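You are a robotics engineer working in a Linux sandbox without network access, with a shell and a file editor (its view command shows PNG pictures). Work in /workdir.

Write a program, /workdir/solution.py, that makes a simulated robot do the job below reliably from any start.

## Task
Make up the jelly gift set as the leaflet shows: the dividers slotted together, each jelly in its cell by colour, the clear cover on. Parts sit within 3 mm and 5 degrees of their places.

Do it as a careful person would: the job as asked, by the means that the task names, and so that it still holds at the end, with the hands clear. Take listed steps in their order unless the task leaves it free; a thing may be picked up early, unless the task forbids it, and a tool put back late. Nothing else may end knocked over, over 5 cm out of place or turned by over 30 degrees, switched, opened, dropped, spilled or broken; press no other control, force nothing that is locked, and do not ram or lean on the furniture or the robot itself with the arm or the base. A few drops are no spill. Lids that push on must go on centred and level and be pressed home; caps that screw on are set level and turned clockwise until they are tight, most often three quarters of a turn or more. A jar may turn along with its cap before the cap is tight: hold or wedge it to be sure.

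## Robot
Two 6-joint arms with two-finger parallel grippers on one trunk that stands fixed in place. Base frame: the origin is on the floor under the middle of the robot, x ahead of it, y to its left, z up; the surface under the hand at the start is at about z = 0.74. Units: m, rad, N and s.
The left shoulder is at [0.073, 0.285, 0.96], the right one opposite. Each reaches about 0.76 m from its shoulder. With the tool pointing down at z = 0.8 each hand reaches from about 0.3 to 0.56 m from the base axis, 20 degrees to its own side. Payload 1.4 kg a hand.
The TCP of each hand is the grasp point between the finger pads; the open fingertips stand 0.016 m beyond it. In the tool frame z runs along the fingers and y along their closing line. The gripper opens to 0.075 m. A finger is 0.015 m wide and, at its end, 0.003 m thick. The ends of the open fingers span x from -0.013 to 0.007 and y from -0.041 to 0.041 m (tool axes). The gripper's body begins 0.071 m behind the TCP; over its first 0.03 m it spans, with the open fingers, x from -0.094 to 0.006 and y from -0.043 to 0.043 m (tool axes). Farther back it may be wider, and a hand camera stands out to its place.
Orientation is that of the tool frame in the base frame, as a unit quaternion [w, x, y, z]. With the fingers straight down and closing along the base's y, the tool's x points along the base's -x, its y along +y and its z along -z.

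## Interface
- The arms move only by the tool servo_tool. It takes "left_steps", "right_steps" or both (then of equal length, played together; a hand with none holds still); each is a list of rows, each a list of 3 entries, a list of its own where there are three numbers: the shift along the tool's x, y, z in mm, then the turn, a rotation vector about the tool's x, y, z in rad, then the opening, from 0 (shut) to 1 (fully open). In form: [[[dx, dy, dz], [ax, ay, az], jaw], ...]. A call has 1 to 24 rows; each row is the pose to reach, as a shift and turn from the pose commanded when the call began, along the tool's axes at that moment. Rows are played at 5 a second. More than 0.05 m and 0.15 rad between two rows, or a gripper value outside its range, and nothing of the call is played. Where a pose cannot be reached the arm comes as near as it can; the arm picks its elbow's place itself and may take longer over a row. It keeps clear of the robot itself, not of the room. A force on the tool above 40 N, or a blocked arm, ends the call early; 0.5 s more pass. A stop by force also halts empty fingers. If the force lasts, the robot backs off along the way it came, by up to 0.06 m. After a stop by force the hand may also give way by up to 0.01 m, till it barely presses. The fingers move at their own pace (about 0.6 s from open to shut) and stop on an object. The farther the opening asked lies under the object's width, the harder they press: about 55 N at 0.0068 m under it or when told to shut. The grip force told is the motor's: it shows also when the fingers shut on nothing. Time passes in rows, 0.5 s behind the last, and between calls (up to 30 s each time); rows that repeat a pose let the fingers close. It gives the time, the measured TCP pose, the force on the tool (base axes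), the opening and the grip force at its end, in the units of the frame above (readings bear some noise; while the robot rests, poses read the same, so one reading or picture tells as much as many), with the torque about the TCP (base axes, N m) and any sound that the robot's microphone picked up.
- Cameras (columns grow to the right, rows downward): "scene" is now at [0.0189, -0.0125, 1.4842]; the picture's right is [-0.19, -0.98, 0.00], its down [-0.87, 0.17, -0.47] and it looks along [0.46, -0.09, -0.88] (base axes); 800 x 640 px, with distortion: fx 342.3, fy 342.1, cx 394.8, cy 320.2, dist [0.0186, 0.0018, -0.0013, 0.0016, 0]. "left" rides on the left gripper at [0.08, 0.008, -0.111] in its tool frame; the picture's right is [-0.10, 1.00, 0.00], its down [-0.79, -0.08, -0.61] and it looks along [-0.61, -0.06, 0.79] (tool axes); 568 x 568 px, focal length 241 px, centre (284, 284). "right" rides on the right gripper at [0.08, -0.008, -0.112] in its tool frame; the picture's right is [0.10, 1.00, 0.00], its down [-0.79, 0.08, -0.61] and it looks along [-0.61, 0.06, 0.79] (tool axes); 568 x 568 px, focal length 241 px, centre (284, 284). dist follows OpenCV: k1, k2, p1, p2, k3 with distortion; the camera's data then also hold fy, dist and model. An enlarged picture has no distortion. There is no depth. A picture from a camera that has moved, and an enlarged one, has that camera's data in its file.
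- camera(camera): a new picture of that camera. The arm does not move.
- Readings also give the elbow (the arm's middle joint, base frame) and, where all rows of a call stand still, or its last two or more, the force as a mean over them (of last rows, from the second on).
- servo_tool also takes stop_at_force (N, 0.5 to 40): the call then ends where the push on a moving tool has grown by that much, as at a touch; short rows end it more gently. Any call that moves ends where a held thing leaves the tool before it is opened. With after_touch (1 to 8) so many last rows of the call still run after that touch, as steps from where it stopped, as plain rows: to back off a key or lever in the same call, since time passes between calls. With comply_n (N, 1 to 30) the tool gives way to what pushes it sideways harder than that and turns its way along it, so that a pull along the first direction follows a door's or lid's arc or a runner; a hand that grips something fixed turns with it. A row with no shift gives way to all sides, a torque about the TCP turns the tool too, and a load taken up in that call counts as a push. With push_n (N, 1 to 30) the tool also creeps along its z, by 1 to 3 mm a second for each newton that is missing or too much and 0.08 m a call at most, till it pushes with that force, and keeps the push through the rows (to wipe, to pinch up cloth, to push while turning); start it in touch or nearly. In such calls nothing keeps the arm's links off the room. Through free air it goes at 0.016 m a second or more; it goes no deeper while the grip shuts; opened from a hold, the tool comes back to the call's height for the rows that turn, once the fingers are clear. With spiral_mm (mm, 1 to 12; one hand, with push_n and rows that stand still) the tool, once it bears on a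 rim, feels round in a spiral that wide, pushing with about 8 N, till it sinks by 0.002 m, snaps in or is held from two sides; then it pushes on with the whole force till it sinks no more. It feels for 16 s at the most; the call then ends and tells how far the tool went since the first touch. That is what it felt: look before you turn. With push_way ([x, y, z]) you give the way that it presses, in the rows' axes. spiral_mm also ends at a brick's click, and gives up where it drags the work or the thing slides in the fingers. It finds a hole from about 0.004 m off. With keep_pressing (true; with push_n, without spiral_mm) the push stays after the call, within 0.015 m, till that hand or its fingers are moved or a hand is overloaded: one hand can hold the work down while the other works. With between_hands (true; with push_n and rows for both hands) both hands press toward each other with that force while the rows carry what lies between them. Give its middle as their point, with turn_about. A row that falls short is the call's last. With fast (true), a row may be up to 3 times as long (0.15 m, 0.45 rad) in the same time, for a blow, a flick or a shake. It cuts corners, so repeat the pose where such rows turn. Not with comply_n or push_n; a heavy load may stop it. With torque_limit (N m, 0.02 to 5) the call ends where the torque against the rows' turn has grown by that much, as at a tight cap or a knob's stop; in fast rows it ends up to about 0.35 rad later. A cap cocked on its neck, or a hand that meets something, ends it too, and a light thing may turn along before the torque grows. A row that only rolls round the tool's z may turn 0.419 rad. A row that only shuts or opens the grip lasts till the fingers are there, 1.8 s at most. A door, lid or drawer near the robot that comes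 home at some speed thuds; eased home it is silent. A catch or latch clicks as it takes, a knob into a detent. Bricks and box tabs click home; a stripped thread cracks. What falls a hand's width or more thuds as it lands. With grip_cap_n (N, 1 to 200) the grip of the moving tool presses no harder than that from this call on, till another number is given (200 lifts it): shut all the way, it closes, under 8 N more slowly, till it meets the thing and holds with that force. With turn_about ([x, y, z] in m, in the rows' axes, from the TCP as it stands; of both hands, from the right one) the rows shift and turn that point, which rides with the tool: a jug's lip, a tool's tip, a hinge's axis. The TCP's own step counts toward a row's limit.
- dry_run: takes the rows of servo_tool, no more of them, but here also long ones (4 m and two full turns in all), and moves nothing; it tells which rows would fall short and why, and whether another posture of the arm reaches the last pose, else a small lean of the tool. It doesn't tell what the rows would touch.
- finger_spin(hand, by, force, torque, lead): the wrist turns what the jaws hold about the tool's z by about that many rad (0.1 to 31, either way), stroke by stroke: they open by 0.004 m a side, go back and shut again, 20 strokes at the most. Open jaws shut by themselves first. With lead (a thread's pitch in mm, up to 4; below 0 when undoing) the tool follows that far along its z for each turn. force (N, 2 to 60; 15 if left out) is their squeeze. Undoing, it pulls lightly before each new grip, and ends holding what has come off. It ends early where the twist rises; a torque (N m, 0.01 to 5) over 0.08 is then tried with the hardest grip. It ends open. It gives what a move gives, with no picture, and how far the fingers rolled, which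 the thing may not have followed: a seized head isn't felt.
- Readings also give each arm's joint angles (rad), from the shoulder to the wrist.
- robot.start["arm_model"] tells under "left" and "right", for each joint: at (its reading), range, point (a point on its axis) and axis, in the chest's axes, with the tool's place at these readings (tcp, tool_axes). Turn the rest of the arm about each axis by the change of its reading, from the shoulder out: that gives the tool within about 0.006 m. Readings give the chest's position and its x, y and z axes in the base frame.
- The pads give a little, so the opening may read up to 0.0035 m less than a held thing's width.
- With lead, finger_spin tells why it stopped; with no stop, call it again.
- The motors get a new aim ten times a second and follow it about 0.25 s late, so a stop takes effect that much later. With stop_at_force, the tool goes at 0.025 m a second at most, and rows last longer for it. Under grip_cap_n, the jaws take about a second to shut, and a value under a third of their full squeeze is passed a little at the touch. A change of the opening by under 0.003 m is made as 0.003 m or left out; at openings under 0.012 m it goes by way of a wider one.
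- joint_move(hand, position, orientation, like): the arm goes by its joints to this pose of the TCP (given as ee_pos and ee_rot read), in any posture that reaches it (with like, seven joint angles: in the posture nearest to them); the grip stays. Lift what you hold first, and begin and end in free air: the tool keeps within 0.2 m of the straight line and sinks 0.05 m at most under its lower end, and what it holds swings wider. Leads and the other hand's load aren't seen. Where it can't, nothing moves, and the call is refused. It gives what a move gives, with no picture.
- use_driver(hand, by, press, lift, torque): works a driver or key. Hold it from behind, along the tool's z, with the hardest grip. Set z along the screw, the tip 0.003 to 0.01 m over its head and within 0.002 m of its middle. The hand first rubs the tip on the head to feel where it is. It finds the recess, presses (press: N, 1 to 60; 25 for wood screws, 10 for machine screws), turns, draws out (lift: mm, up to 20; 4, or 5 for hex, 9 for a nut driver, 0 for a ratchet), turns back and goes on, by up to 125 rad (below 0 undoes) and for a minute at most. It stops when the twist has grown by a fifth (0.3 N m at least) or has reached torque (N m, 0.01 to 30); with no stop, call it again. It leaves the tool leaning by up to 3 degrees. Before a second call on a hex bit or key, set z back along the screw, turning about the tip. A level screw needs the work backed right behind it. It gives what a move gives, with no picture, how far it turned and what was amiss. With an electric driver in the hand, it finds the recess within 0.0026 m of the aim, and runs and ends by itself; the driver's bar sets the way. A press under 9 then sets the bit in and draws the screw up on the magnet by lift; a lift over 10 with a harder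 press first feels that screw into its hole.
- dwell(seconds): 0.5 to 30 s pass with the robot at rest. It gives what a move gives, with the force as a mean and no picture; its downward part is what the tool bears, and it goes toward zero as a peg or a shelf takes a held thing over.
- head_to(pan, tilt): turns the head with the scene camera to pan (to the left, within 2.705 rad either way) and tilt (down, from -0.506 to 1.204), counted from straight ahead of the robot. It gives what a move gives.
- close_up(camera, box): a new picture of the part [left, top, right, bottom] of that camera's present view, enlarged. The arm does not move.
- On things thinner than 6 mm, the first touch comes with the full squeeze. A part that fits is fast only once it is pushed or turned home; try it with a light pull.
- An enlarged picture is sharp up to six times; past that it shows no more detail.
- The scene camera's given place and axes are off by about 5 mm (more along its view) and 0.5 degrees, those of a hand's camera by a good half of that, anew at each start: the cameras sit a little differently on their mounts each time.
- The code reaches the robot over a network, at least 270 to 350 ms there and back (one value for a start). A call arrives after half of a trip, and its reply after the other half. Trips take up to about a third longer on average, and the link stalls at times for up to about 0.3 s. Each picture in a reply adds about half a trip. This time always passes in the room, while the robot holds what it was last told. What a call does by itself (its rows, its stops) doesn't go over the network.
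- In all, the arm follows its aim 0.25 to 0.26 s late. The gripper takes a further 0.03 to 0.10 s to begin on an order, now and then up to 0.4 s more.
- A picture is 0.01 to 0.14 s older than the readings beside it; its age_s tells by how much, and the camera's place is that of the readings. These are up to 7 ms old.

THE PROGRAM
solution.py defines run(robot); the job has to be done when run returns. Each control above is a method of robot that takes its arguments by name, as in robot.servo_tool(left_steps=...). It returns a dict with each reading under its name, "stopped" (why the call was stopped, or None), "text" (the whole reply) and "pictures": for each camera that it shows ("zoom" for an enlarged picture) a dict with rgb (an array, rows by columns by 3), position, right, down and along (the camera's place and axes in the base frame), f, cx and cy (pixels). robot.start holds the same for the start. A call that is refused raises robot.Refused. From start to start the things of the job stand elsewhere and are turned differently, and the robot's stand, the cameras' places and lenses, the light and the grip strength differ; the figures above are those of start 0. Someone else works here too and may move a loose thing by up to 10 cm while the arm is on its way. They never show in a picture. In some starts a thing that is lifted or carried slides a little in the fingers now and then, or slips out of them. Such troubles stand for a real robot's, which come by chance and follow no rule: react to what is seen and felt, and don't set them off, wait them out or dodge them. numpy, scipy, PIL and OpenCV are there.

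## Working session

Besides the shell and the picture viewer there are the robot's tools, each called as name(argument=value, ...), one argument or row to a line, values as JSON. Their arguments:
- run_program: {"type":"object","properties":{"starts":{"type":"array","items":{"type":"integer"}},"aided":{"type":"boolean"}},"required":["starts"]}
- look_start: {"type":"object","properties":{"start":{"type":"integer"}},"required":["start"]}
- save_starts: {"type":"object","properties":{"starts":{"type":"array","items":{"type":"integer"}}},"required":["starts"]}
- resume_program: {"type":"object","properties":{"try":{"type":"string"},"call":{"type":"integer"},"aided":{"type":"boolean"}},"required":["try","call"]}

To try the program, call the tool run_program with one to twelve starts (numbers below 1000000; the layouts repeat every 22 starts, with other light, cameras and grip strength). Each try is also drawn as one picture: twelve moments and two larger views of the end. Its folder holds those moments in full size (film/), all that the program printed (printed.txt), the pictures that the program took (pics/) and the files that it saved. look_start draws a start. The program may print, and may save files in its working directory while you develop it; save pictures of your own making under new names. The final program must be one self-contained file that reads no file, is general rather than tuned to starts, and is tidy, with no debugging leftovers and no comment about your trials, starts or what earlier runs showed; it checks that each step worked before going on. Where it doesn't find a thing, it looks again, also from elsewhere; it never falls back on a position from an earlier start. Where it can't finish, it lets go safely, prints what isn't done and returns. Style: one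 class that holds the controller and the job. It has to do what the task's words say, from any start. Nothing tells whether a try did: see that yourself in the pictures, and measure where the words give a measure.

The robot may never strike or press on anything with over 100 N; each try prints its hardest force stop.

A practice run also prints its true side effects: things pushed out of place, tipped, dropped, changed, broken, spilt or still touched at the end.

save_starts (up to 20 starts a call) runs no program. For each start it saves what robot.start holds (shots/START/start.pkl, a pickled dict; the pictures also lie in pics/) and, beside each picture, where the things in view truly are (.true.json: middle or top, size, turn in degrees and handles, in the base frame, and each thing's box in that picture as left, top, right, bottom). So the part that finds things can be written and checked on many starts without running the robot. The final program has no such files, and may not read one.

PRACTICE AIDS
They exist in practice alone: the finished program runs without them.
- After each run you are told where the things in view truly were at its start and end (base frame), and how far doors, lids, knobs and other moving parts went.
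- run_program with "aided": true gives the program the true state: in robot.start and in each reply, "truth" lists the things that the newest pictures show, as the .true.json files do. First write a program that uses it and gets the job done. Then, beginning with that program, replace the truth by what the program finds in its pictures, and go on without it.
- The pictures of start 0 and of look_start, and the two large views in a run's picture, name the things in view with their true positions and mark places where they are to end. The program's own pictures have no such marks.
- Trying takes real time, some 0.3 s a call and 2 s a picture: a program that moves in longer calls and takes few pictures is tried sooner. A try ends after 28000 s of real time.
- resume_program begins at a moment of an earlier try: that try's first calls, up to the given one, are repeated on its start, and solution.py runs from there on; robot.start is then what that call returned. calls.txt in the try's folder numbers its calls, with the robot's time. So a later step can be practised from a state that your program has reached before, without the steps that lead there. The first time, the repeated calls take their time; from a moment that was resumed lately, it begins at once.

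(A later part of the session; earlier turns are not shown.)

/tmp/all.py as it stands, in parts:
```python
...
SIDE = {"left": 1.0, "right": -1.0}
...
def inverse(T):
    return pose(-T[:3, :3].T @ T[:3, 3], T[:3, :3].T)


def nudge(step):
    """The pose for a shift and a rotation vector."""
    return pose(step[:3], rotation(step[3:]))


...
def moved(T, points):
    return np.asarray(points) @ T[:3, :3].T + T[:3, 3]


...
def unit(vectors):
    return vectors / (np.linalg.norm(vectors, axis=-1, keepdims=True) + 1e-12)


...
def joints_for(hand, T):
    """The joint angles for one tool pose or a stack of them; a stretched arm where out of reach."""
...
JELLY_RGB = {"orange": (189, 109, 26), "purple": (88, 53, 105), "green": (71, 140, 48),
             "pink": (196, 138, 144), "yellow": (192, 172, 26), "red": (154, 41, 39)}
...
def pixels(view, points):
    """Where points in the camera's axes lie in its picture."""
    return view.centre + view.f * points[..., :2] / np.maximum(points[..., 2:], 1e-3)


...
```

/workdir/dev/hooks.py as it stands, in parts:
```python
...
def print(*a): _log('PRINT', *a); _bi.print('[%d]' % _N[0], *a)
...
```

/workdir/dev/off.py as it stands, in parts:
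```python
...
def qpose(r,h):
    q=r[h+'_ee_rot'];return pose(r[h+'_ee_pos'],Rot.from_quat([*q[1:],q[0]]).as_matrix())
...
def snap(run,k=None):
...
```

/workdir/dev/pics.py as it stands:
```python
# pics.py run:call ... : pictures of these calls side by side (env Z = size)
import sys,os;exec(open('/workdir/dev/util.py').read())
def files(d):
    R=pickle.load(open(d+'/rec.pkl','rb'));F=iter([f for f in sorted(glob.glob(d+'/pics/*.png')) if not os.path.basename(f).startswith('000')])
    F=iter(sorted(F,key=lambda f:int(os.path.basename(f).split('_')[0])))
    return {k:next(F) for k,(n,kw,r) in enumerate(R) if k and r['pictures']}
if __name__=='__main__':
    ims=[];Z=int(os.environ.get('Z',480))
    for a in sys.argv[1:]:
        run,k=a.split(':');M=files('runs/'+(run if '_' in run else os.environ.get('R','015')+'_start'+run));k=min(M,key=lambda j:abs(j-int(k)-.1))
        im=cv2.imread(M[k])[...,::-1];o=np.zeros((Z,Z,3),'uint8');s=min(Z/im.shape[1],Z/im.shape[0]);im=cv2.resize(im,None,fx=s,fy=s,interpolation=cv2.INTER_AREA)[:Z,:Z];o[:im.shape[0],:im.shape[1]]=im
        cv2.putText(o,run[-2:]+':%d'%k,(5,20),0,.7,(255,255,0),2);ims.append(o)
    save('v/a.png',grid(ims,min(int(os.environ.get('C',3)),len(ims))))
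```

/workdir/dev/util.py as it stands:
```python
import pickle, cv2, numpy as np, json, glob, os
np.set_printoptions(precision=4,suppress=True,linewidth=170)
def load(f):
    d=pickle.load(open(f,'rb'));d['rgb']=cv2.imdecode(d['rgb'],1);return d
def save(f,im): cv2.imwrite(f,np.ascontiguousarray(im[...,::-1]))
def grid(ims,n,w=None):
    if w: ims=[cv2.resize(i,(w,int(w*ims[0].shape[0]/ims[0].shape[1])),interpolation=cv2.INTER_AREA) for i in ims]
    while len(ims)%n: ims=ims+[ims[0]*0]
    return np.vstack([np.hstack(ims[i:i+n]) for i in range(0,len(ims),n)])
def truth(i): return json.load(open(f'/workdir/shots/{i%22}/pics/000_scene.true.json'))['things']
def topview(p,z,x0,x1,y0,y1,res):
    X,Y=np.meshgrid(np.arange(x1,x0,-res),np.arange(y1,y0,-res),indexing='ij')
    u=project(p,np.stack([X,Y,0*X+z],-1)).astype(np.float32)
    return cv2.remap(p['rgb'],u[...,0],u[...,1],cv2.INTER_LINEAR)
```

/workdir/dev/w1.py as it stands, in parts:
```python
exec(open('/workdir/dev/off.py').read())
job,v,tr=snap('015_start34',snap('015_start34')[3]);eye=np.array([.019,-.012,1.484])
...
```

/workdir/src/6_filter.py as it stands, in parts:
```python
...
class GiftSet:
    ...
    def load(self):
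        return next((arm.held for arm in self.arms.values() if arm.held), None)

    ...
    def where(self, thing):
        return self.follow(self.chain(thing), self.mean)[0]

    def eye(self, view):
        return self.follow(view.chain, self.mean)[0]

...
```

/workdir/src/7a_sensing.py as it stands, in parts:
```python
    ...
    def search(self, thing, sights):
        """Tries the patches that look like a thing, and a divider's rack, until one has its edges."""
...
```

View /workdir/v/a.png

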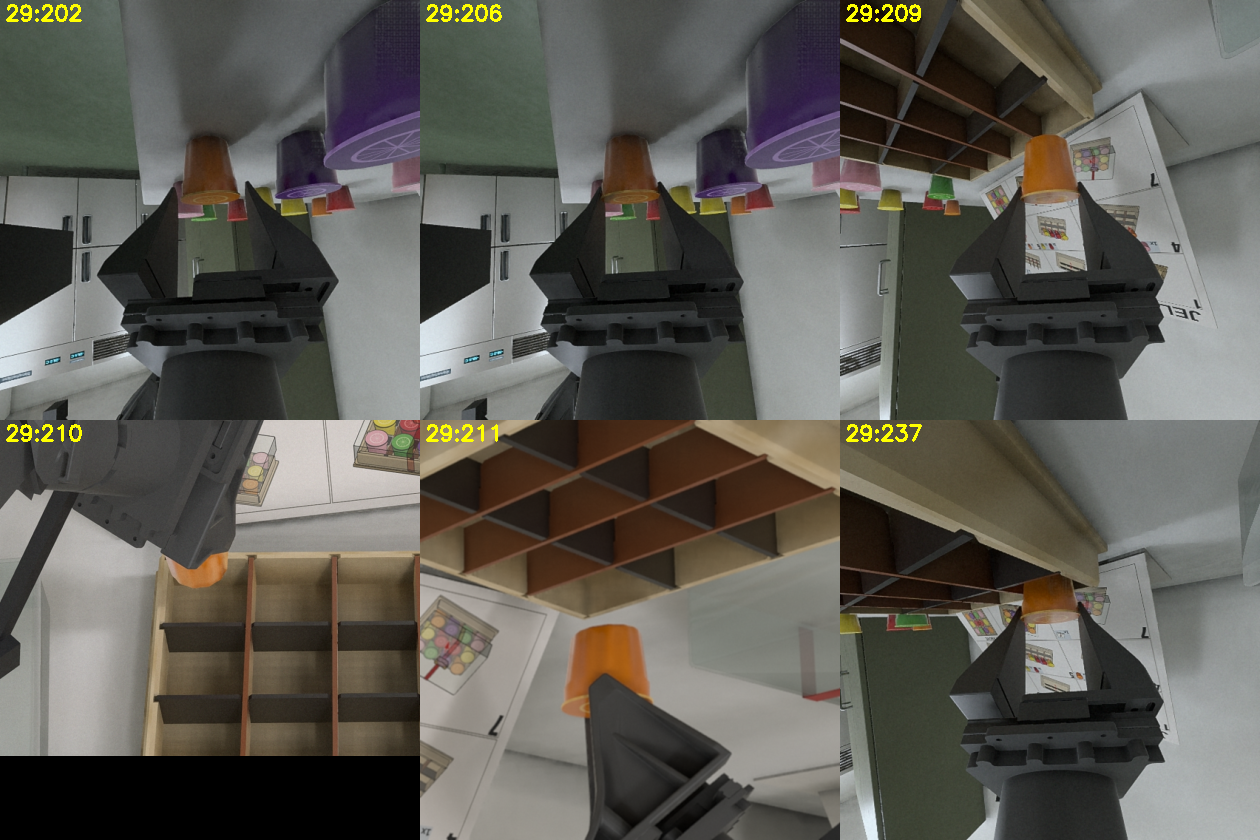

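```bash
cd /workdir && cat > dev/c1.py <<'EOF'
# edge strength across the cup's silhouette, as image (height x radius), by colour
exec(open('/workdir/dev/off.py').read())
zs=np.arange(-4,46,.5);rs=np.arange(12,26,.125);acc={};ex=[]
for f in sorted(glob.glob('/tmp/snap_015*.pkl'))[:8]:
    run=os.path.basename(f)[5:-4]
    for k in snap(run)[::2]:
        job,v,tr=snap(run,k)
        if not v.arm: continue
        C=job.eye(v)
        for t in job.things:
            if t.kind not in JELLY_RGB or t.parent is not None or (t.support or 0)<.85: continue
            T=job.where(t);e=C[:3,3]-T[:3,3];d=np.linalg.norm(e)
            if d>.22 or np.hypot(*e[:2])<.5*d: continue
            a=unit(np.array([-e[1],e[0],0]));b=unit(np.array([e[0],e[1],0]))
            for s in (-1,1):
                sn=(.019-.093*(e[2]-.02))/np.hypot(*e[:2]);n=s*a*np.sqrt(1-sn**2)+b*sn
                P=T[:3,3]+zs[:,None,None]*1e-3*np.array([0,0,1])+rs[None,:,None]*1e-3*n
                px=pixels(v,moved(inverse(C),P)).astype('float32')
                if px.min()<2 or px.max()>565: continue
                im=cv2.remap(v.channels,px,None,cv2.INTER_CUBIC);g=np.linalg.norm(np.gradient(im,axis=1),axis=2)
                acc.setdefault(t.kind,[]).append(g/(g.max(1,keepdims=True)+.003))
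ims=[]
for k,g in acc.items():
    m=np.mean(g,0);print(k,len(g),[ '%.1f(%.1f)'%(np.median(p:=rs[np.argmax(np.array(g)[:,np.searchsorted(zs,z),:88],1)]),np.subtract(*np.percentile(p,[84,16]))/2) for z in (3,8,14,20,26,32,38)])
    im=cv2.resize((m/m.max()*255).astype('uint8')[::-1],(200,400));im=np.dstack([im]*3);cv2.putText(im,k,(3,14),0,.5,(255,255,0),1);ims.append(im)
save('v/a.png',np.hstack(ims))
EOF
rm -f v/a.png; python3 dev/c1.py
```

```text
pink 34 ['18.1(0.3)', '18.6(0.4)', '19.2(0.9)', '19.9(1.1)', '20.2(1.3)', '21.4(1.0)', '22.4(0.9)']
purple 27 ['18.2(0.5)', '18.8(1.3)', '18.0(1.8)', '18.5(1.4)', '20.0(1.9)', '21.1(1.1)', '22.5(0.8)']
orange 16 ['17.7(1.9)', '16.7(2.2)', '17.2(1.7)', '18.1(1.8)', '20.1(0.4)', '20.9(0.4)', '22.0(0.5)']
yellow 25 ['17.9(2.1)', '18.5(1.9)', '17.4(2.1)', '18.1(0.9)', '19.9(1.2)', '20.4(1.9)', '21.9(0.9)']
green 26 ['17.9(2.1)', '16.5(2.4)', '17.4(2.1)', '17.6(1.9)', '19.8(1.4)', '20.8(1.6)', '21.9(0.8)']
red 18 ['16.6(1.9)', '16.2(2.1)', '17.2(1.1)', '18.4(0.9)', '19.8(0.6)', '20.8(0.3)', '22.3(0.3)']
```

View /workdir/v/a.png

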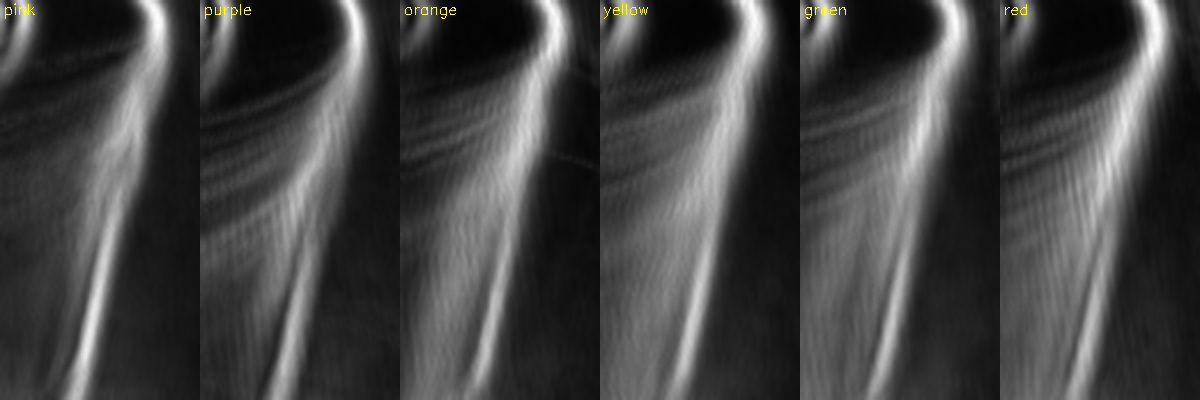

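```bash
cd /workdir && cat dev/sub.py; cat dev/g1.py; ls -la /tmp/snap_016*; cp -r src dev/src_016; (for s in 23 30 26; do python3 dev/replay.py runs/016_start$s; done >/dev/null 2>&1 &) ; (for s in 33 35; do python3 dev/replay.py runs/016_start$s; done >/dev/null 2>&1 &); dev/L 016_start30 250 285; dev/L 016_start35 545 575
```

```text
def sub(f,a,b,n=1):
    f='/workdir/src/'+[x for x in __import__('os').listdir('/workdir/src') if x.startswith(f)][0] if '/' not in f else f
    s=open(f).read();assert a in s,(f,a);open(f,'w').write(s.replace(a,b) if n==0 else s.replace(a,b,n))
# first 'miss' line of each put where the estimate is off or a slide was seen
import sys,re,glob
for d in sorted(glob.glob('runs/'+sys.argv[1]+'_*')):
    first=False;n=0
    for l in open(d+'/log.txt'):
        if ' WAY ' in l: way=l.split()[3];tilt=l.split()[8];first=True
        m=re.search(r'inhand \((.*?)\)\((.*?)\) est-true \((.*?)\) tilt (\S+)/(\S+)',l)
        if m and first:
            first=False;n+=1;a,b,c=([float(x) for x in g.split()] for g in m.groups()[:3])
            if max(map(abs,c))>40: continue
            if max(map(abs,a+c))>1.7 or abs(float(m[4])-float(m[5]))>1.6: print(d[-2:],l.split()[0],way,tilt,m[0])
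-rw-r--r-- 1 agent agent 46932112 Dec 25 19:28 /tmp/snap_016_start29.pkl
250 see slr tr85/59/2 pi*46/28/80
250 miss (8.6 58.4) h56.6 ih (3.1 -0.1 -3.0)(0.3 -6.5 -0.0) et (0.8 0.2 0.6) tilt 3.1/2
251 servo r 24 (-6.5 -0.9 -0.1) F(1 -0 -2) w43.6 
252 servo r 8 (9.9 -0.5 28.3) F(6 2 -1) w43.6 
255 see slr tr93/54/81 pi*75/67/76
255 miss (6.0 28.2) h27.3 ih (-1.1 -0.1 -0.8)(0.3 -5.1 -0.1) et (0.3 -0.5 0.3) tilt 1.4/1
256 servo r 24 (-2.3 0.9 -0.4) F(1 0 -3) w43.6 
257 servo r 5 (4.9 -0.3 14.0) F(-1 -0 -1) w43.6 
260 see slr tr87/62/78 pi*69/86/86
260 miss (9.2 55.0) h54.1 ih (-1.1 -0.0 -0.8)(0.3 -5.1 -0.1) et (1.0 -1.0 0.1) tilt 1.3/1
261 servo r 24 (-33.7 0.6 -75.3) F(0 -0 -2) w43.6 
262 servo r 24 (34.6 -2.0 102.5) F(-7 -3 4) w43.6 STOP23 the force on the tool cha
262 PRINT the right hand was stopped: STOP23 the force on the tool cha
263 servo r 8 (-16.9 1.4 -36.3) F(-3 -2 -1) w43.6 
264 servo r 24 (394.3 -355.6 -259.6) F(3 -3 1) w43.6 
265 servo r 4 (0.9 -0.7 3.4) F(1 -2 -1) w43.6 
267 SURVEY missing []
267 WAY pink right cost 1.7 tilt 16 from (300 -579 881) to (595 -80 746) 
268 servo r 3 (1.1 -0.1 -0.3) F(1 -2 -1) w43.6 
269 servo r 24 (231.5 535.9 -18.6) F(-2 -1 -2) w43.6 
272 see slr tr88/61/51 pi*79/39/84
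273 servo r 16 (14.9 4.4 51.9) F(-6 -2 20) w43.6 
276 see slr tr88/55/3 pi*61/-/12
276 miss (22.8 28.1) h27.6 ih (-6.5 0.0 -7.4)(0.3 0.6 -0.1) et (1.2 1.4 0.7) tilt 0.5/4
277 servo r 16 (10.1 9.9 16.5) F(1 0 4) w43.6 STOP13 the force on the tool cha
277 PRINT the right hand was stopped: STOP13 the force on the tool cha
278 servo r 8 (-20.1 0.6 -34.6) F(4 1 -1) w43.6 
279 servo r 21 (378.7 -352.2 -252.9) F(-0 -0 -0) w43.6 
281 SURVEY missing []
281 WAY pink right cost 2.0 tilt 11 from (304 -584 886) to (598 -80 746) 
282 servo r 3 (0.1 -0.0 2.0) F(-2 1 -1) w43.6 
283 servo r 23 (231.4 538.8 -15.7) F(3 1 -0) w43.6 
547 see slr tr63/70/69 ye*96/91/90
548 servo r 16 (22.6 0.5 49.9) F(-0 -0 0) w43.4 
551 see slr tr57/63/64 ye*83/88/96
551 miss (2.1 3.5) h3.2 ih (1.8 -0.0 1.6)(0.1 0.2 -0.0) et (0.5 0.3 0.4) tilt 0.2/0
552 servo r 7 (1.7 0.4 1.4) F(1 0 1) w43.4 
555 see slr tr57/63/65 ye*85/89/96
555 miss (0.6 0.7) h0.5 ih (1.8 -0.0 1.6)(0.1 0.1 -0.0) et (0.5 -0.2 -0.3) tilt 0.1/0
555 miss (0.6 0.7) h0.5 ih (1.8 -0.0 1.6)(0.1 0.1 -0.0) et (0.5 -0.2 -0.3) tilt 0.1/0
555 miss (0.6 0.7) h0.5 ih (1.8 -0.0 1.6)(0.1 0.1 -0.0) et (0.5 -0.2 -0.3) tilt 0.1/0
555 miss (0.6 0.7) h0.5 ih (1.8 -0.0 1.6)(0.1 0.1 -0.0) et (0.5 -0.2 -0.3) tilt 0.1/0
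555 miss (0.6 0.7) h0.5 ih (1.8 -0.0 1.6)(0.1 0.1 -0.0) et (0.5 -0.2 -0.3) tilt 0.1/0
555 miss (0.6 0.7) h0.5 ih (1.8 -0.0 1.6)(0.1 0.1 -0.0) et (0.5 -0.2 -0.3) tilt 0.1/0
555 miss (0.6 0.7) h0.5 ih (1.8 -0.0 1.6)(0.1 0.1 -0.0) et (0.5 -0.2 -0.3) tilt 0.1/0
556 servo r 1 (0.0 0.0 0.0) F(-2 -0 1) w50.5 
557 servo r 8 (-18.8 -0.6 -38.8) F(0 1 -0) w50.5 
558 see r tr68 ye'94
558 FIT ye 0.22(0.3 -0.5 0.2)0.4 et (0.3 0.6 0.3) tilt 0.4/0
558 PRINT no way to place the red
559 servo r 7 (-16.9 -1.2 -35.5) F(-0 -1 -1) w50.5 
560 servo r 23 (348.8 -189.1 -330.7) F(0 -2 2) w50.5 
562 SURVEY missing []
562 WAY red right cost 7.8 tilt 36 from (624 -31 792) to (624 -31 746) 
563 servo r 24 (-255.1 231.8 454.7) F(-9 -2 -1) w55.5 
564 servo r 6 (-7.0 77.7 34.6) F(-4 -1 -0) w55.5 
565 see r tr82 re'97
566 servo r 13 (23.5 -0.2 32.9) F(-3 -1 -0) w55.5 
567 see r tr78 or'34 re'29
569 see sl tr56/47 re'91
569 miss (2.8 1.0)
570 servo r 7 (1.0 1.6 -0.2) F(0 0 0) w55.5 
571 see r tr79 or'28 re'24
573 see sl tr56/49 re'91
573 miss (2.3 2.0)
574 servo r 1 (0.0 0.0 0.0) F(3 2 2) w43.4 
575 see r tr79 or'29 pu'39 re*19
```

```bash
cd /workdir && dev/L 016_start30 215 250; dev/L 016_start35 0 600 'WAY|FIT|PRINT' | tail -22; rm -f v/a.png; R=016 Z=400 python3 dev/pics.py 30:232 30:233 30:234 30:248 30:249 30:250
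```

```text
215 servo r 5 (-15.5 0.5 -41.7) F(-0 0 -1) w2.2 
216 servo r 16 (238.0 -134.1 -92.8) F(0 -1 1) w2.2 
219 see slr tr80/60/77 sh*72/74/94
220 servo r 7 (3.4 0.4 12.0) F(0 -0 1) w2.2 
223 see slr tr81/60/81 sh*94/72/73
223 miss (0.9 1.0) h34.8 ih (-0.8 -0.1 0.3)(0.0 -0.2 0.1) et (0.5 0.0 -0.2) tilt 0.2/0
223 miss (0.9 35.0) h34.8 ih (-0.8 -0.1 0.3)(0.0 -0.2 0.1) et (0.5 0.0 -0.2) tilt 0.2/0
224 servo r 6 (5.9 -0.6 12.6) F(-2 -1 0) w2.2 
227 see slr tr79/62/80 sh*72/53/84
227 miss (0.5 21.0) h20.6 ih (-0.8 -0.1 0.2)(0.0 -0.2 0.1) et (0.2 -0.1 -0.3) tilt 0.4/0
227 miss (0.5 21.0) h20.6 ih (-0.8 -0.1 0.2)(0.0 -0.2 0.1) et (0.2 -0.1 -0.3) tilt 0.4/0
227 miss (0.5 21.0) h20.6 ih (-0.8 -0.1 0.2)(0.0 -0.2 0.1) et (0.2 -0.1 -0.3) tilt 0.4/0
228 servo r 8 (7.3 -0.2 19.6) F(0 0 2) w2.2 
231 see slr tr77/57/77 sh*74/63/87
231 miss (0.4 0.4) h-0.0 ih (-0.8 -0.1 0.2)(0.0 -0.2 0.1) et (0.3 -0.0 -0.0) tilt 0.2/0
231 miss (0.4 0.4) h-0.0 ih (-0.8 -0.1 0.2)(0.0 -0.2 0.1) et (0.3 -0.0 -0.0) tilt 0.2/0
232 servo r 1 (0.0 0.0 0.0) F(-0 -1 1) w14.0 
233 servo r 8 (-15.1 1.5 -37.9) F(0 -1 -1) w14.0 
234 see r tr83 sh'77
234 FIT sh 0.16(-0.0 -0.0 -0.4)0.8 et (0.1 0.1 -0.3) tilt 0.9/0
234 WAY pink right cost 1.8 tilt 25 from (401 -282 787) to (593 -79 746) 
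235 servo r 24 (106.1 32.4 -49.8) F(4 1 -2) w56.2 
236 servo r 11 (-17.3 -37.3 3.5) F(2 1 -0) w56.2 
237 see r tr86 pi97
238 servo r 12 (15.4 -3.9 36.9) F(-0 0 1) w56.2 
239 see r tr66 pi86
239 miss (1.0 1.3)
240 servo r 1 (0.0 0.0 0.0) F(-0 -0 1) w43.6 
241 see r tr69 pi*85
242 servo r 7 (-25.6 3.9 -56.2) F(0 0 -2) w43.6 
243 servo r 23 (96.3 253.7 -32.9) F(-9 -4 -1) w43.6 
246 see slr tr87/66/74 pi*93/68/90
247 servo r 16 (24.8 0.6 52.3) F(-2 -0 -0) w43.6 
250 see slr tr85/59/2 pi*46/28/80
250 miss (8.6 58.4) h56.6 ih (3.1 -0.1 -3.0)(0.3 -6.5 -0.0) et (0.8 0.2 0.6) tilt 3.1/2
348 WAY pink right cost 1.6 tilt 30 from (502 -272 787) to (631 -151 746) 
370 FIT pi 0.26(-0.3 0.7 0.3)0.2 et (0.8 -0.1 0.3) tilt 0.2/0
370 WAY yellow right cost 2.6 tilt 50 from (593 -471 785) to (645 19 746) 
395 FIT ye 1.50(-3.1 3.3 0.3)0.1 et (1.3 -0.2 0.3) tilt 0.1/0
395 WAY yellow left cost 3.0 tilt 50 from (644 22 791) to (645 19 746) 
425 FIT ye 0.73(1.1 1.9 0.3)0.1 et (0.2 0.4 0.3) tilt 0.1/0
425 WAY yellow left cost 3.0 tilt 45 from (641 19 792) to (645 18 746) 
445 FIT ye 0.41(1.1 0.4 0.3)0.3 et (-0.2 -0.1 0.3) tilt 0.3/0
445 WAY red right cost 2.0 tilt 40 from (586 -286 786) to (623 -31 746) 
466 FIT re 0.20(0.5 0.1 0.3)0.3 et (0.8 -0.1 0.3) tilt 0.3/0
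466 WAY red right cost 1.7 tilt 35 from (421 -461 787) to (603 -80 746) 
488 FIT re 1.45(-2.8 3.3 0.4)0.2 et (0.7 -0.3 0.4) tilt 0.2/0
488 WAY red right cost 5.8 tilt 35 from (603 -81 793) to (603 -80 746) 
514 FIT re 0.41(-0.1 1.2 0.3)0.3 et (0.3 -0.4 0.3) tilt 0.3/0
514 WAY green right cost 3.8 tilt 35 from (650 -103 793) to (652 -102 746) 
536 FIT gr 0.29(0.0 0.8 0.2)0.2 et (0.5 -0.1 0.2) tilt 0.2/0
536 WAY yellow right cost 1.3 tilt 25 from (511 -499 787) to (581 -130 746) 
558 FIT ye 0.22(0.3 -0.5 0.2)0.4 et (0.3 0.6 0.3) tilt 0.4/0
558 PRINT no way to place the red
562 WAY red right cost 7.8 tilt 36 from (624 -31 792) to (624 -31 746) 
595 FIT re 0.49(0.6 1.3 0.3)0.3 et (0.4 -0.2 0.3) tilt 0.2/0
595 WAY pink right cost 2.3 tilt 40 from (345 -387 786) to (596 40 746) 
```

View /workdir/v/a.png

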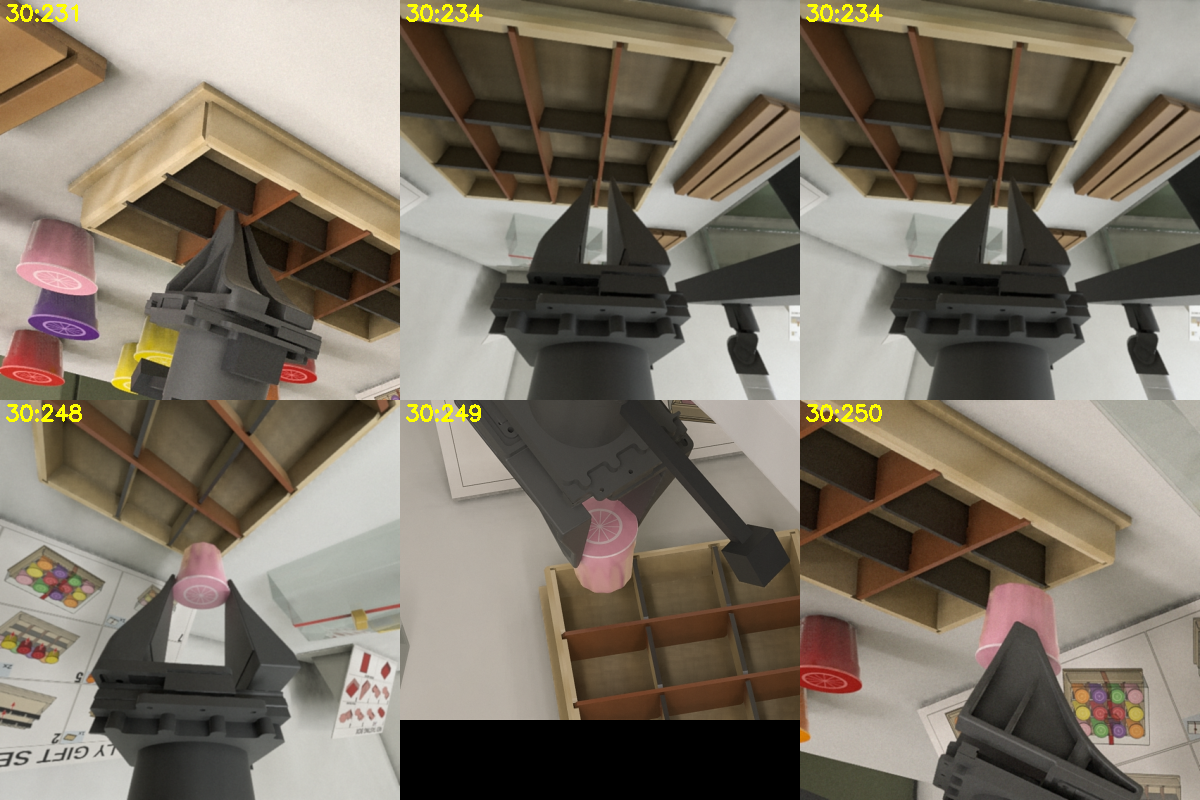

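```bash
cd /workdir && cat > dev/q1.py <<'EOF'
import pickle,sys,numpy as np
np.set_printoptions(precision=3,suppress=True,linewidth=200)
R=pickle.load(open('runs/'+sys.argv[1]+'/rec.pkl','rb'))
for k in range(int(sys.argv[2]),int(sys.argv[3])+1):
    n,kw,r=R[k]
    if n!='servo_tool': continue
    h='left' if 'left_steps' in kw else 'right'
    print(k,h[0],'t%.1f'%r['time'],len(kw[h+'_steps']),np.round(kw[h+'_steps'][-1][0],1),np.round(np.degrees(kw[h+'_steps'][-1][1]),1),np.array(r[h+'_ee_pos']),np.delete(r[h+'_joint angles'],2),np.array(r[h+'_contact_force']))
    if len(sys.argv)>4: print([l for l in r['text'].split('\n') if not l.startswith(('time','left','right','chest','head'))])
EOF
python3 dev/q1.py 016_start30 243 262 t; dev/L 016_start35 385 395;  dev/L 016_start35 478 488
```

```text
243 r t395.8 23 [ 96.3 253.7 -32.9] [-36.8   3.1 -78.4] [ 0.593 -0.075  0.854] [0.386 1.14  0.597 0.946 1.531 0.014] [-8.6 -3.6 -1.3]
[]
247 r t400.0 16 [24.8  0.6 52.3] [ 0.2  4.3 -0.2] [ 0.589 -0.075  0.851] [0.389 1.285 0.311 1.141 1.529 0.009] [-1.7 -0.4 -0.5]
[]
251 r t403.9 24 [-6.5 -0.9 -0.1] [0.1 2.4 0.2] [ 0.586 -0.077  0.854] [0.389 1.302 0.258 1.183 1.529 0.009] [ 0.7 -0.1 -2. ]
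[]
252 r t406.3 8 [ 9.9 -0.5 28.3] [-0. -0.  0.] [ 0.587 -0.074  0.824] [0.391 1.21  0.569 0.958 1.529 0.009] [ 6.3  1.9 -0.7]
[]
256 r t411.8 24 [-2.3  0.9 -0.4] [-0.   0.1 -0.2] [ 0.582 -0.076  0.866] [0.391 1.285 0.246 1.213 1.529 0.01 ] [ 1.1  0.4 -2.6]
[]
257 r t413.6 5 [ 4.9 -0.3 14. ] [-0. -0.  0.] [ 0.584 -0.075  0.851] [0.391 1.203 0.473 1.061 1.529 0.01 ] [-0.8 -0.1 -1.4]
[]
261 r t418.1 24 [-33.7   0.6 -75.3] [ 0.1  0.6 -0.1] [ 0.579 -0.078  0.866] [0.391 1.283 0.248 1.227 1.529 0.01 ] [ 0.2 -0.1 -2.5]
[]
262 r t423.5 24 [ 34.6  -2.  102.5] [-0. -0.  0.] [ 0.596 -0.07   0.794] [0.393 1.237 0.639 0.827 1.527 0.012] [-7.  -3.   4.2]
["stopped in row 23 (right hand): the force on the tool changed by as much as was asked; the commanded pose now lies on the row's line, as far along as the tool got"]
385 servo r 15 (38.9 0.7 33.7) F(-3 -1 0) w43.7 
388 see slr tr52/40/82 gr'31 ye*-/-/75
388 miss (3.2 0.6) h-0.5 ih (5.6 0.0 3.5)(0.0 7.4 0.1) et (2.5 -1.8 -4.2) tilt 0.7/6
389 servo r 7 (-0.1 3.3 -0.2) F(-3 -1 1) w43.7 
392 see slr tr50/39/80 ye*-/-/87
392 miss (0.6 0.4) h-0.6 ih (5.5 0.0 3.6)(0.0 7.4 0.1) et (2.0 -1.7 -4.3) tilt 0.3/7
392 miss (0.6 0.4) h-0.6 ih (5.5 0.0 3.6)(0.0 7.4 0.1) et (2.0 -1.7 -4.3) tilt 0.3/7
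392 miss (0.6 0.4) h-0.6 ih (5.5 0.0 3.6)(0.0 7.4 0.1) et (2.0 -1.7 -4.3) tilt 0.3/7
392 miss (0.6 0.4) h-0.6 ih (5.5 0.0 3.6)(0.0 7.4 0.1) et (2.0 -1.7 -4.3) tilt 0.3/7
392 miss (0.6 0.4) h-0.6 ih (5.5 0.0 3.6)(0.0 7.4 0.1) et (2.0 -1.7 -4.3) tilt 0.3/7
392 miss (0.6 0.4) h-0.6 ih (5.5 0.0 3.6)(0.0 7.4 0.1) et (2.0 -1.7 -4.3) tilt 0.3/7
392 miss (0.6 0.4) h-0.6 ih (5.5 0.0 3.6)(0.0 7.4 0.1) et (2.0 -1.7 -4.3) tilt 0.3/7
393 servo r 1 (0.0 0.0 0.0) F(5 3 -2) w50.8 
394 servo r 8 (-35.2 -2.2 -22.2) F(0 -1 -1) w50.8 
395 see r tr77 or'38 ye'99
395 FIT ye 1.50(-3.1 3.3 0.3)0.1 et (1.3 -0.2 0.3) tilt 0.1/0
395 WAY yellow left cost 3.0 tilt 50 from (644 22 791) to (645 19 746) 
478 servo r 15 (30.9 -0.3 44.0) F(0 1 0) w44.0 
481 see slr tr52/65/79 re*20/-/65
481 miss (2.4 2.2) h0.9 ih (0.1 -0.0 3.4)(0.2 6.0 -0.3) et (2.1 -1.5 -1.9) tilt 2.3/4
482 servo r 7 (0.1 2.2 0.3) F(-5 -2 1) w44.0 
485 see slr tr52/64/78 re*-/-/5
485 miss (0.7 0.7) h-0.8 ih (0.1 -0.0 3.4)(0.2 6.0 -0.3) et (2.4 -1.2 -2.6) tilt 0.3/6
485 miss (0.7 0.7) h-0.8 ih (0.1 -0.0 3.4)(0.2 6.0 -0.3) et (2.4 -1.2 -2.6) tilt 0.3/6
485 miss (0.7 0.7) h-0.8 ih (0.1 -0.0 3.4)(0.2 6.0 -0.3) et (2.4 -1.2 -2.6) tilt 0.3/6
485 miss (0.7 0.7) h-0.8 ih (0.1 -0.0 3.4)(0.2 6.0 -0.3) et (2.4 -1.2 -2.6) tilt 0.3/6
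485 miss (0.7 0.7) h-0.8 ih (0.1 -0.0 3.4)(0.2 6.0 -0.3) et (2.4 -1.2 -2.6) tilt 0.3/6
485 miss (0.7 0.7) h-0.8 ih (0.1 -0.0 3.4)(0.2 6.0 -0.3) et (2.4 -1.2 -2.6) tilt 0.3/6
485 miss (0.7 0.7) h-0.8 ih (0.1 -0.0 3.4)(0.2 6.0 -0.3) et (2.4 -1.2 -2.6) tilt 0.3/6
486 servo r 1 (0.0 0.0 0.0) F(0 -1 0) w50.8 
487 servo r 8 (-27.4 -0.7 -30.7) F(0 -0 -1) w50.8 
488 see r tr83 re'98
488 FIT re 1.45(-2.8 3.3 0.4)0.2 et (0.7 -0.3 0.4) tilt 0.2/0
488 WAY red right cost 5.8 tilt 35 from (603 -81 793) to (603 -80 746) 
```

```bash
cd /workdir && python3 - <<'EOF'
import pickle,glob,re,collections
R=pickle.load(open('runs/016_start30/rec.pkl','rb'))
print(R[247][2]['text']);print({k:v for k,v in R[247][2].items() if not k.startswith(('left','right','text'))})
import numpy as np
print(np.round([r[0]+list(np.degrees(r[1])) for r in R[247][1]['right_steps']],1)[:6])
C=collections.Counter()
for f in glob.glob('runs/01[56]*/rec.pkl'):
    for n,kw,r in pickle.load(open(f,'rb')):
        for l in r['text'].split('\n'):
            if not re.match(r'(time|(left|right)_|chest|head)',l): C[re.sub(r'[-\d.]+','#',l)[:230]]+=1
for l,c in C.most_common(14): print(c,l)
EOF
grep -n "^ *247" runs/016_start30/calls.txt | cut -c1-600
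```

```text
time: 400.0
left_ee_pos: [0.3404, 0.4046, 1.1068]
left_ee_rot: [0.338, 0.23, 0.91, -0.061]
left_contact_force: [0.0, 0.0, -0.1]
left_torque: [-0.01, 0.03, 0.02]
left_width: 0.0749
left_grip_force: 0.0
left_joint angles: [-0.559, -0.113, 0.0, 1.485, 1.332, 1.004, -0.923]
left_elbow: [0.052, 0.2947, 1.222]
right_ee_pos: [0.5886, -0.0754, 0.851]
right_ee_rot: [0.194, -0.189, 0.961, 0.06]
right_contact_force: [-1.7, -0.4, -0.5]
right_torque: [0.04, -0.06, 0.07]
right_width: 0.0436
right_grip_force: 23.0
right_joint angles: [0.389, 1.285, 0.0, 0.311, 1.141, 1.529, 0.009]
right_elbow: [0.3128, -0.196, 1.0351]
right hand out of reach, approached as far as the arm can: row 2 (row 2: the arm can't take that pose from this posture; short by 0.003 m and 0.035 rad)
right joints allow a turn about the tool's z of: [2.094, -2.094]
chest position: [0.0002, -0.0, 0.96]
chest axes: [[1.0, 0.0, 0.0], [0.0, 1.0, 0.0], [0.0, 0.0, 1.0]]
head pan, tilt: [-0.246, 1.072]
{'stopped': None, 'time': 400.0, 'chest position': [0.0002, -0.0, 0.96], 'chest axes': [[1.0, 0.0, 0.0], [0.0, 1.0, 0.0], [0.0, 0.0, 1.0]], 'head pan, tilt': [-0.246, 1.072], 'truth': [{'name': 'wooden gift tray', 'centre': [0.512, -0.125, 0.757], 'size': [0.239, 0.185, 0.034], 'yaw': -3.0, 'tilt': 0, 'foot_top_z': [0.74, 0.774]}, {'name': 'long divider', 'centre': [0.51, -0.152, 0.76], 'size': [0.218, 0.003, 0.028], 'yaw': 177.0, 'tilt': 0, 'foot_top_z': [0.746, 0.774]}, {'name': 'long divider', 'centre': [0.513, -0.098, 0.76], 'size': [0.218, 0.003, 0.028], 'yaw': 177.0, 'tilt': 0, 'foot_top_z': [0.746, 0.774]}, {'name': 'short divider', 'centre': [0.566, -0.128, 0.76], 'size': [0.164, 0.003, 0.028], 'yaw': -93.0, 'tilt': 0, 'foot_top_z': [0.746, 0.774]}, {'name': 'short divider', 'centre': [0.511, -0.125, 0.76],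 'size': [0.164, 0.003, 0.028], 'yaw': -93.0, 'tilt': 0, 'foot_top_z': [0.746, 0.774]}, {'name': 'short divider', 'centre': [0.458, -0.122, 0.76], 'size': [0.164, 0.003, 0.028], 'yaw': -93.0, 'tilt': 0, 'foot_top_z': [0.746, 0.774]}, {'name': 'orange jelly', 'centre': [0.315, -0.365, 0.762], 'size': [0.045, 0.045, 0.044], 'yaw': -31.0, 'tilt': 0, 'foot_top_z': [0.74, 0.784]}, {'name': 'purple jelly', 'centre': [0.334, -0.262, 0.762], 'size': [0.045, 0.045, 0.044], 'yaw': -106.0, 'tilt': 0, 'foot_top_z': [0.74, 0.784]}, {'name': 'green jelly', 'centre': [0.5, -0.274, 0.762], 'size': [0.045, 0.045, 0.044], 'yaw': -168.0, 'tilt': 0, 'foot_top_z': [0.74, 0.784]}, {'name': 'pink jelly', 'centre': [0.356, -0.482, 0.762], 'size': [0.045, 0.045, 0.044], 'yaw': -64.0, 'tilt': 0, 'foot_top_z': [0.74, 0.784]}, {'name': 'yellow jelly', 'centre': [0.525, -0.472, 0.762], 'size': [0.045, 0.045, 0.044], 'yaw': 130.0, 'tilt': 0, 'foot_top_z': [0.74, 0.784]}, {'name': 'red jelly', 'centre': [0.601, -0.325, 0.762], 'size': [0.045, 0.045, 0.044], 'yaw': -61.0, 'tilt': 0, 'foot_top_z': [0.74, 0.784]}, {'name': 'red jelly', 'centre': [0.454, -0.518, 0.762], 'size': [0.045, 0.045, 0.044], 'yaw': -179.0, 'tilt': 0, 'foot_top_z': [0.74, 0.784]}, {'name': 'yellow jelly', 'centre': [0.514, -0.387, 0.762], 'size': [0.045, 0.045, 0.044], 'yaw': -82.0, 'tilt': 0, 'foot_top_z': [0.74, 0.784]}, {'name': 'pink jelly', 'centre': [0.589, -0.08, 0.822], 'size': [0.045, 0.045, 0.044], 'yaw': -75.0, 'tilt': 1, 'foot_top_z': [0.799, 0.845]}, {'name': 'green jelly', 'centre': [0.332, -0.554, 0.762], 'size': [0.045, 0.045, 0.044], 'yaw': 83.0, 'tilt': 0, 'foot_top_z': [0.74, 0.784]}], 'pictures': {}}
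[[-0.9  1.9 -0.5  0.2  4.3 -0.3]
 [-0.9  1.9 -0.5  0.2  4.3 -0.3]
 [ 1.2  1.7  3.9  0.2  4.3 -0.3]
 [ 3.3  1.6  8.3  0.2  4.3 -0.3]
 [ 5.5  1.5 12.7  0.2  4.3 -0.3]
 [ 7.6  1.4 17.1  0.2  4.3 -0.3]]
2713 right joints allow a turn about the tool's z of: [#, #]
2537 taken
1421 # times; it has an f, cx and cy of its own
883 left joints allow a turn about the tool's z of: [#, #]
182 stops so far: #, the hardest at # N
8 left hand out of reach, approached as far as the arm can: row # (row #: joint # at its end (# is at the shoulder); short by # m and # rad)
6 stopped in row # (right hand): the held thing left the tool; the commanded pose is now the measured one
6 right hand out of reach, approached as far as the arm can: row # (row #: the arm can't take that pose from this posture; short by # m and # rad)
6 left hand out of reach, approached as far as the arm can: row # (row #: the arm can't take that pose from this posture; short by # m and # rad)
5 stopped in row # (left hand): the force on the tool changed by as much as was asked; the commanded pose now lies on the row's line, as far along as the tool got
3 right hand out of reach, approached as far as the arm can: row # (row #: joint # at its end (# is at the shoulder); short by # m and # rad)
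3 stopped in row # (right hand): the force on the tool changed by as much as was asked; the commanded pose now lies on the row's line, as far along as the tool got
2 stopped in row # (left hand): the force on the tool passed its limit at # N (the readings are from after the stop); the commanded pose is now the measured one
1 heard: thud
247:247 400.0 s servo_tool
```

```bash
cd /workdir && cat > dev/q2.py <<'EOF'
exec(open('/workdir/dev/off.py').read())
import re
np.set_printoptions(precision=2,suppress=True,linewidth=200)
for f in sorted(glob.glob('runs/'+sys.argv[1]+'*/rec.pkl')):
    last={}
    for k,(n,kw,r) in enumerate(pickle.load(open(f,'rb'))):
        if 'out of reach' in r['text']:
            h='left' if 'left_steps' in kw else 'right';rows=kw[h+'_steps'];l=[l for l in r['text'].split('\n') if 'out of reach' in l][0]
            P=[last[h]@nudge(np.r_[np.array(x[0])*1e-3,x[1]]) for x in rows];j=int(re.search(r'row (\d+)',l)[1]);q=joints_for(h,P[j-1])
            d=[np.linalg.norm(p[:3,3]-qpose(r,h)[:3,3]) for p in P]
            print(f[5:16],k,h[0],'row %d/%d nearest %d (%.0f)'%(j,len(rows),np.argmin(d)+1,min(d)*1e3),q,re.sub(r".*\(row \d+: |the arm can't take that pose from this posture|\(1 is at the shoulder\)",'',l))
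        for h in SIDE:
            if h+'_ee_pos' in r: last[h]=qpose(r,h)
EOF
python3 dev/q2.py '01[56]'; python3 - <<'EOF'
import pickle
s=pickle.load(open('/workdir/shots/0/start.pkl','rb'))
for j in s['arm_model']['right']['joints'] if 'joints' in s['arm_model']['right'] else s['arm_model']['right']: print(j)
EOF
```

```text
015_start23 1 l row 5/7 nearest 4 (5) [0.83 0.46 1.09 1.59 1.57 0.83] joint 4 at its end ; short by 0.01 m and 0.0 rad)
015_start26 2 r row 6/8 nearest 5 (6) [-0.84  0.08  1.5   1.56  1.58 -0.84] joint 4 at its end ; short by 0.005 m and 0.0 rad)
015_start27 1 l row 5/7 nearest 4 (3) [0.89 0.57 1.   1.56 1.57 0.89] joint 4 at its end ; short by 0.005 m and 0.0 rad)
015_start27 2 r row 4/8 nearest 3 (2) [-0.92  0.06  1.51  1.56  1.58 -0.92] joint 4 at its end ; short by 0.006 m and 0.0 rad)
015_start27 30 r row 1/1 nearest 1 (3) [0.33 0.63 1.86 0.42 1.66 0.32] ; short by 0.0 m and 0.07 rad)
015_start28 1 l row 3/7 nearest 2 (2) [0.77 0.32 1.26 1.56 1.56 0.76] joint 4 at its end ; short by 0.006 m and 0.0 rad)
015_start28 212 l row 1/5 nearest 1 (23) [ 0.67  1.36  0.24  1.38  1.37 -1.12] ; short by 0.025 m and 0.07 rad)
015_start28 216 l row 4/12 nearest 4 (3) [ 0.65  1.34  0.24  1.39  1.36 -1.12] ; short by 0.004 m and 0.0 rad)
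015_start28 218 l row 3/22 nearest 1 (3) [ 0.65  1.31  0.24  1.41  1.36 -1.12] ; short by 0.006 m and 0.0 rad)
015_start28 220 l row 3/24 nearest 3 (2) [ 0.65  1.3   0.24  1.43  1.36 -1.12] ; short by 0.006 m and 0.0 rad)
015_start28 223 l row 5/24 nearest 4 (2) [ 0.65  1.3   0.24  1.43  1.36 -1.13] ; short by 0.006 m and 0.0 rad)
015_start28 226 l row 8/24 nearest 7 (2) [ 0.65  1.3   0.24  1.43  1.36 -1.12] ; short by 0.006 m and 0.0 rad)
015_start28 230 l row 7/24 nearest 7 (9) [ 0.15  0.73  0.73  1.56  1.44 -0.77] joint 4 at its end ; short by 0.011 m and 0.035 rad)
015_start35 1 l row 5/7 nearest 4 (2) [0.8  0.39 1.17 1.58 1.57 0.79] joint 4 at its end ; short by 0.01 m and 0.0 rad)
016_start23 1 l row 5/7 nearest 4 (4) [0.83 0.46 1.09 1.59 1.57 0.83] joint 4 at its end ; short by 0.01 m and 0.0 rad)
016_start26 2 r row 6/8 nearest 5 (4) [-0.84  0.08  1.5   1.56  1.58 -0.84] joint 4 at its end ; short by 0.005 m and 0.0 rad)
016_start28 1 l row 3/7 nearest 2 (2) [0.77 0.32 1.26 1.56 1.56 0.76] joint 4 at its end ; short by 0.006 m and 0.0 rad)
016_start30 247 r row 2/16 nearest 3 (5) [0.39 1.31 0.24 1.21 1.53 0.01] ; short by 0.003 m and 0.035 rad)
016_start30 251 r row 2/24 nearest 1 (4) [0.39 1.3  0.24 1.2  1.53 0.01] ; short by 0.006 m and 0.0 rad)
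016_start30 256 r row 10/24 nearest 9 (4) [0.39 1.28 0.24 1.22 1.53 0.  ] ; short by 0.006 m and 0.0 rad)
016_start30 261 r row 5/24 nearest 3 (6) [0.39 1.27 0.24 1.23 1.53 0.01] ; short by 0.005 m and 0.0 rad)
016_start30 269 r row 22/24 nearest 21 (5) [0.39 1.32 0.24 1.21 1.53 0.01] ; short by 0.03 m and 0.052 rad)
016_start35 1 l row 5/7 nearest 4 (3) [0.8  0.39 1.17 1.58 1.57 0.79] joint 4 at its end ; short by 0.01 m and 0.0 rad)
at
range
point
axis
slides
tcp
tool_axes
```

```bash
cd /workdir && while pgrep -f dev/replay.py >/dev/null; do sleep 10; done; ls /tmp/snap_016*; 
```

```text
/tmp/snap_016_start23.pkl
/tmp/snap_016_start26.pkl
/tmp/snap_016_start28.pkl
/tmp/snap_016_start29.pkl
/tmp/snap_016_start30.pkl
/tmp/snap_016_start33.pkl
/tmp/snap_016_start35.pkl
```

```bash
cd /workdir && ls /tmp/snap_016*; time python3 dev/c2.py $(ls /tmp/snap_016* | sed 's/.*start//; s/.pkl//')
```

```text
/tmp/snap_016_start23.pkl
/tmp/snap_016_start26.pkl
/tmp/snap_016_start28.pkl
/tmp/snap_016_start29.pkl
/tmp/snap_016_start30.pkl
/tmp/snap_016_start33.pkl
/tmp/snap_016_start35.pkl
23 224 or tool50 none 3.3  0.1 0.3/0 | old 6.1 -2.3 7.3/0 | new 2.0  0.4 0.4/0 [None, 97, 35]
23 320 pu tool49 none 0.5 -3.8 0.9/1 | old 1.9 -2.9 6.0/1 | new 1.0  0.4 0.2/1 [None, 92, 33]
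23 415 ye tool40 none 2.1  0.7 0.3/0 | old 1.9  0.6 0.3/0 | new 1.8  0.5 0.3/0 [None, 95, 50]
23 512 pi tool30 none 2.7  0.4 0.2/0 | old 1.8 -0.1 0.5/0 | new 1.9 -0.0 0.2/0 [None, 70, 82]
23 574 or tool20 none 1.3 -1.0 0.4/3 | old 1.3  0.2 3.8/3 | new 1.3  0.2 3.8/3 [87, 90, 75]
26 205 or tool34 none 2.3  0.3 0.5/0 | old 2.4  0.1 0.5/0 | new 2.4  0.4 0.6/0 [42, None, 81]
26 293 pi tool20 none 3.7  0.7 0.4/0 | old 3.2  0.1 0.5/0 | new 3.3  0.2 0.5/0 [72, 75, 91]
26 311 ye tool25 none 1.7  0.6 0.7/1 | old 2.3  0.0 0.6/1 | new 2.4 -0.1 0.7/1 [80, 82, 89]
29 211 or tool45 none 1.3 -0.1 0.7/1 | old 5.4  4.4 9.9/1 | new 0.5  0.2 0.6/1 [None, 68, 36]
30 246 pi tool25 none 2.0 -2.8 0.2/4 | old 0.6 -0.1 4.2/4 | new 0.6  0.0 4.3/4 [93, 71, 81]
33 268 gr tool45 none 1.2 -0.4 0.6/1 | old 4.1 -5.8 12.4/1 | new 1.3 -0.5 0.6/1 [None, 70, 37]
35 384 ye tool50 none 0.8  0.6 0.4/1 | old 3.2 -3.8 7.6/1 | new 0.9  0.2 0.2/1 [None, 95, 48]
35 477 re tool35 none 1.5  0.1 0.1/0 | old 2.0 -1.8 4.0/0 | new 0.6 -0.3 0.1/0 [83, 76, 38]
61 [[1.33, 0.77, 0.69], [1.65, 1.21, 2.41], [1.09, 0.35, 0.4]]
real	0m34.976s
user	0m34.183s
sys	0m1.508s
```

```bash
cd /workdir && dev/L 016_start26 0 700 'PRINT|SURVEY|STOP' | head -8; rm -f v/a.png; R=016 Z=620 C=2 python3 dev/pics.py 26:$(dev/L 016_start26 0 700 'SURVEY' | sed -n 2p | cut -d' ' -f1 | awk '{print $1-1}') 26:$(dev/L 016_start26 0 700 'SURVEY' | sed -n 2p | cut -d' ' -f1)
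```

```text
6 SURVEY missing []
374 servo r 13 (162.8 347.8 -61.6) F(-2 -1 -1) w15.7 STOP10 the held thing left the t
374 PRINT the right arm was stopped on its way: STOP10 the held thing left the t
379 SURVEY missing []
383 PRINT the yellow is not where it should be
387 SURVEY missing []
391 PRINT the yellow is not where it should be
395 SURVEY missing []
```

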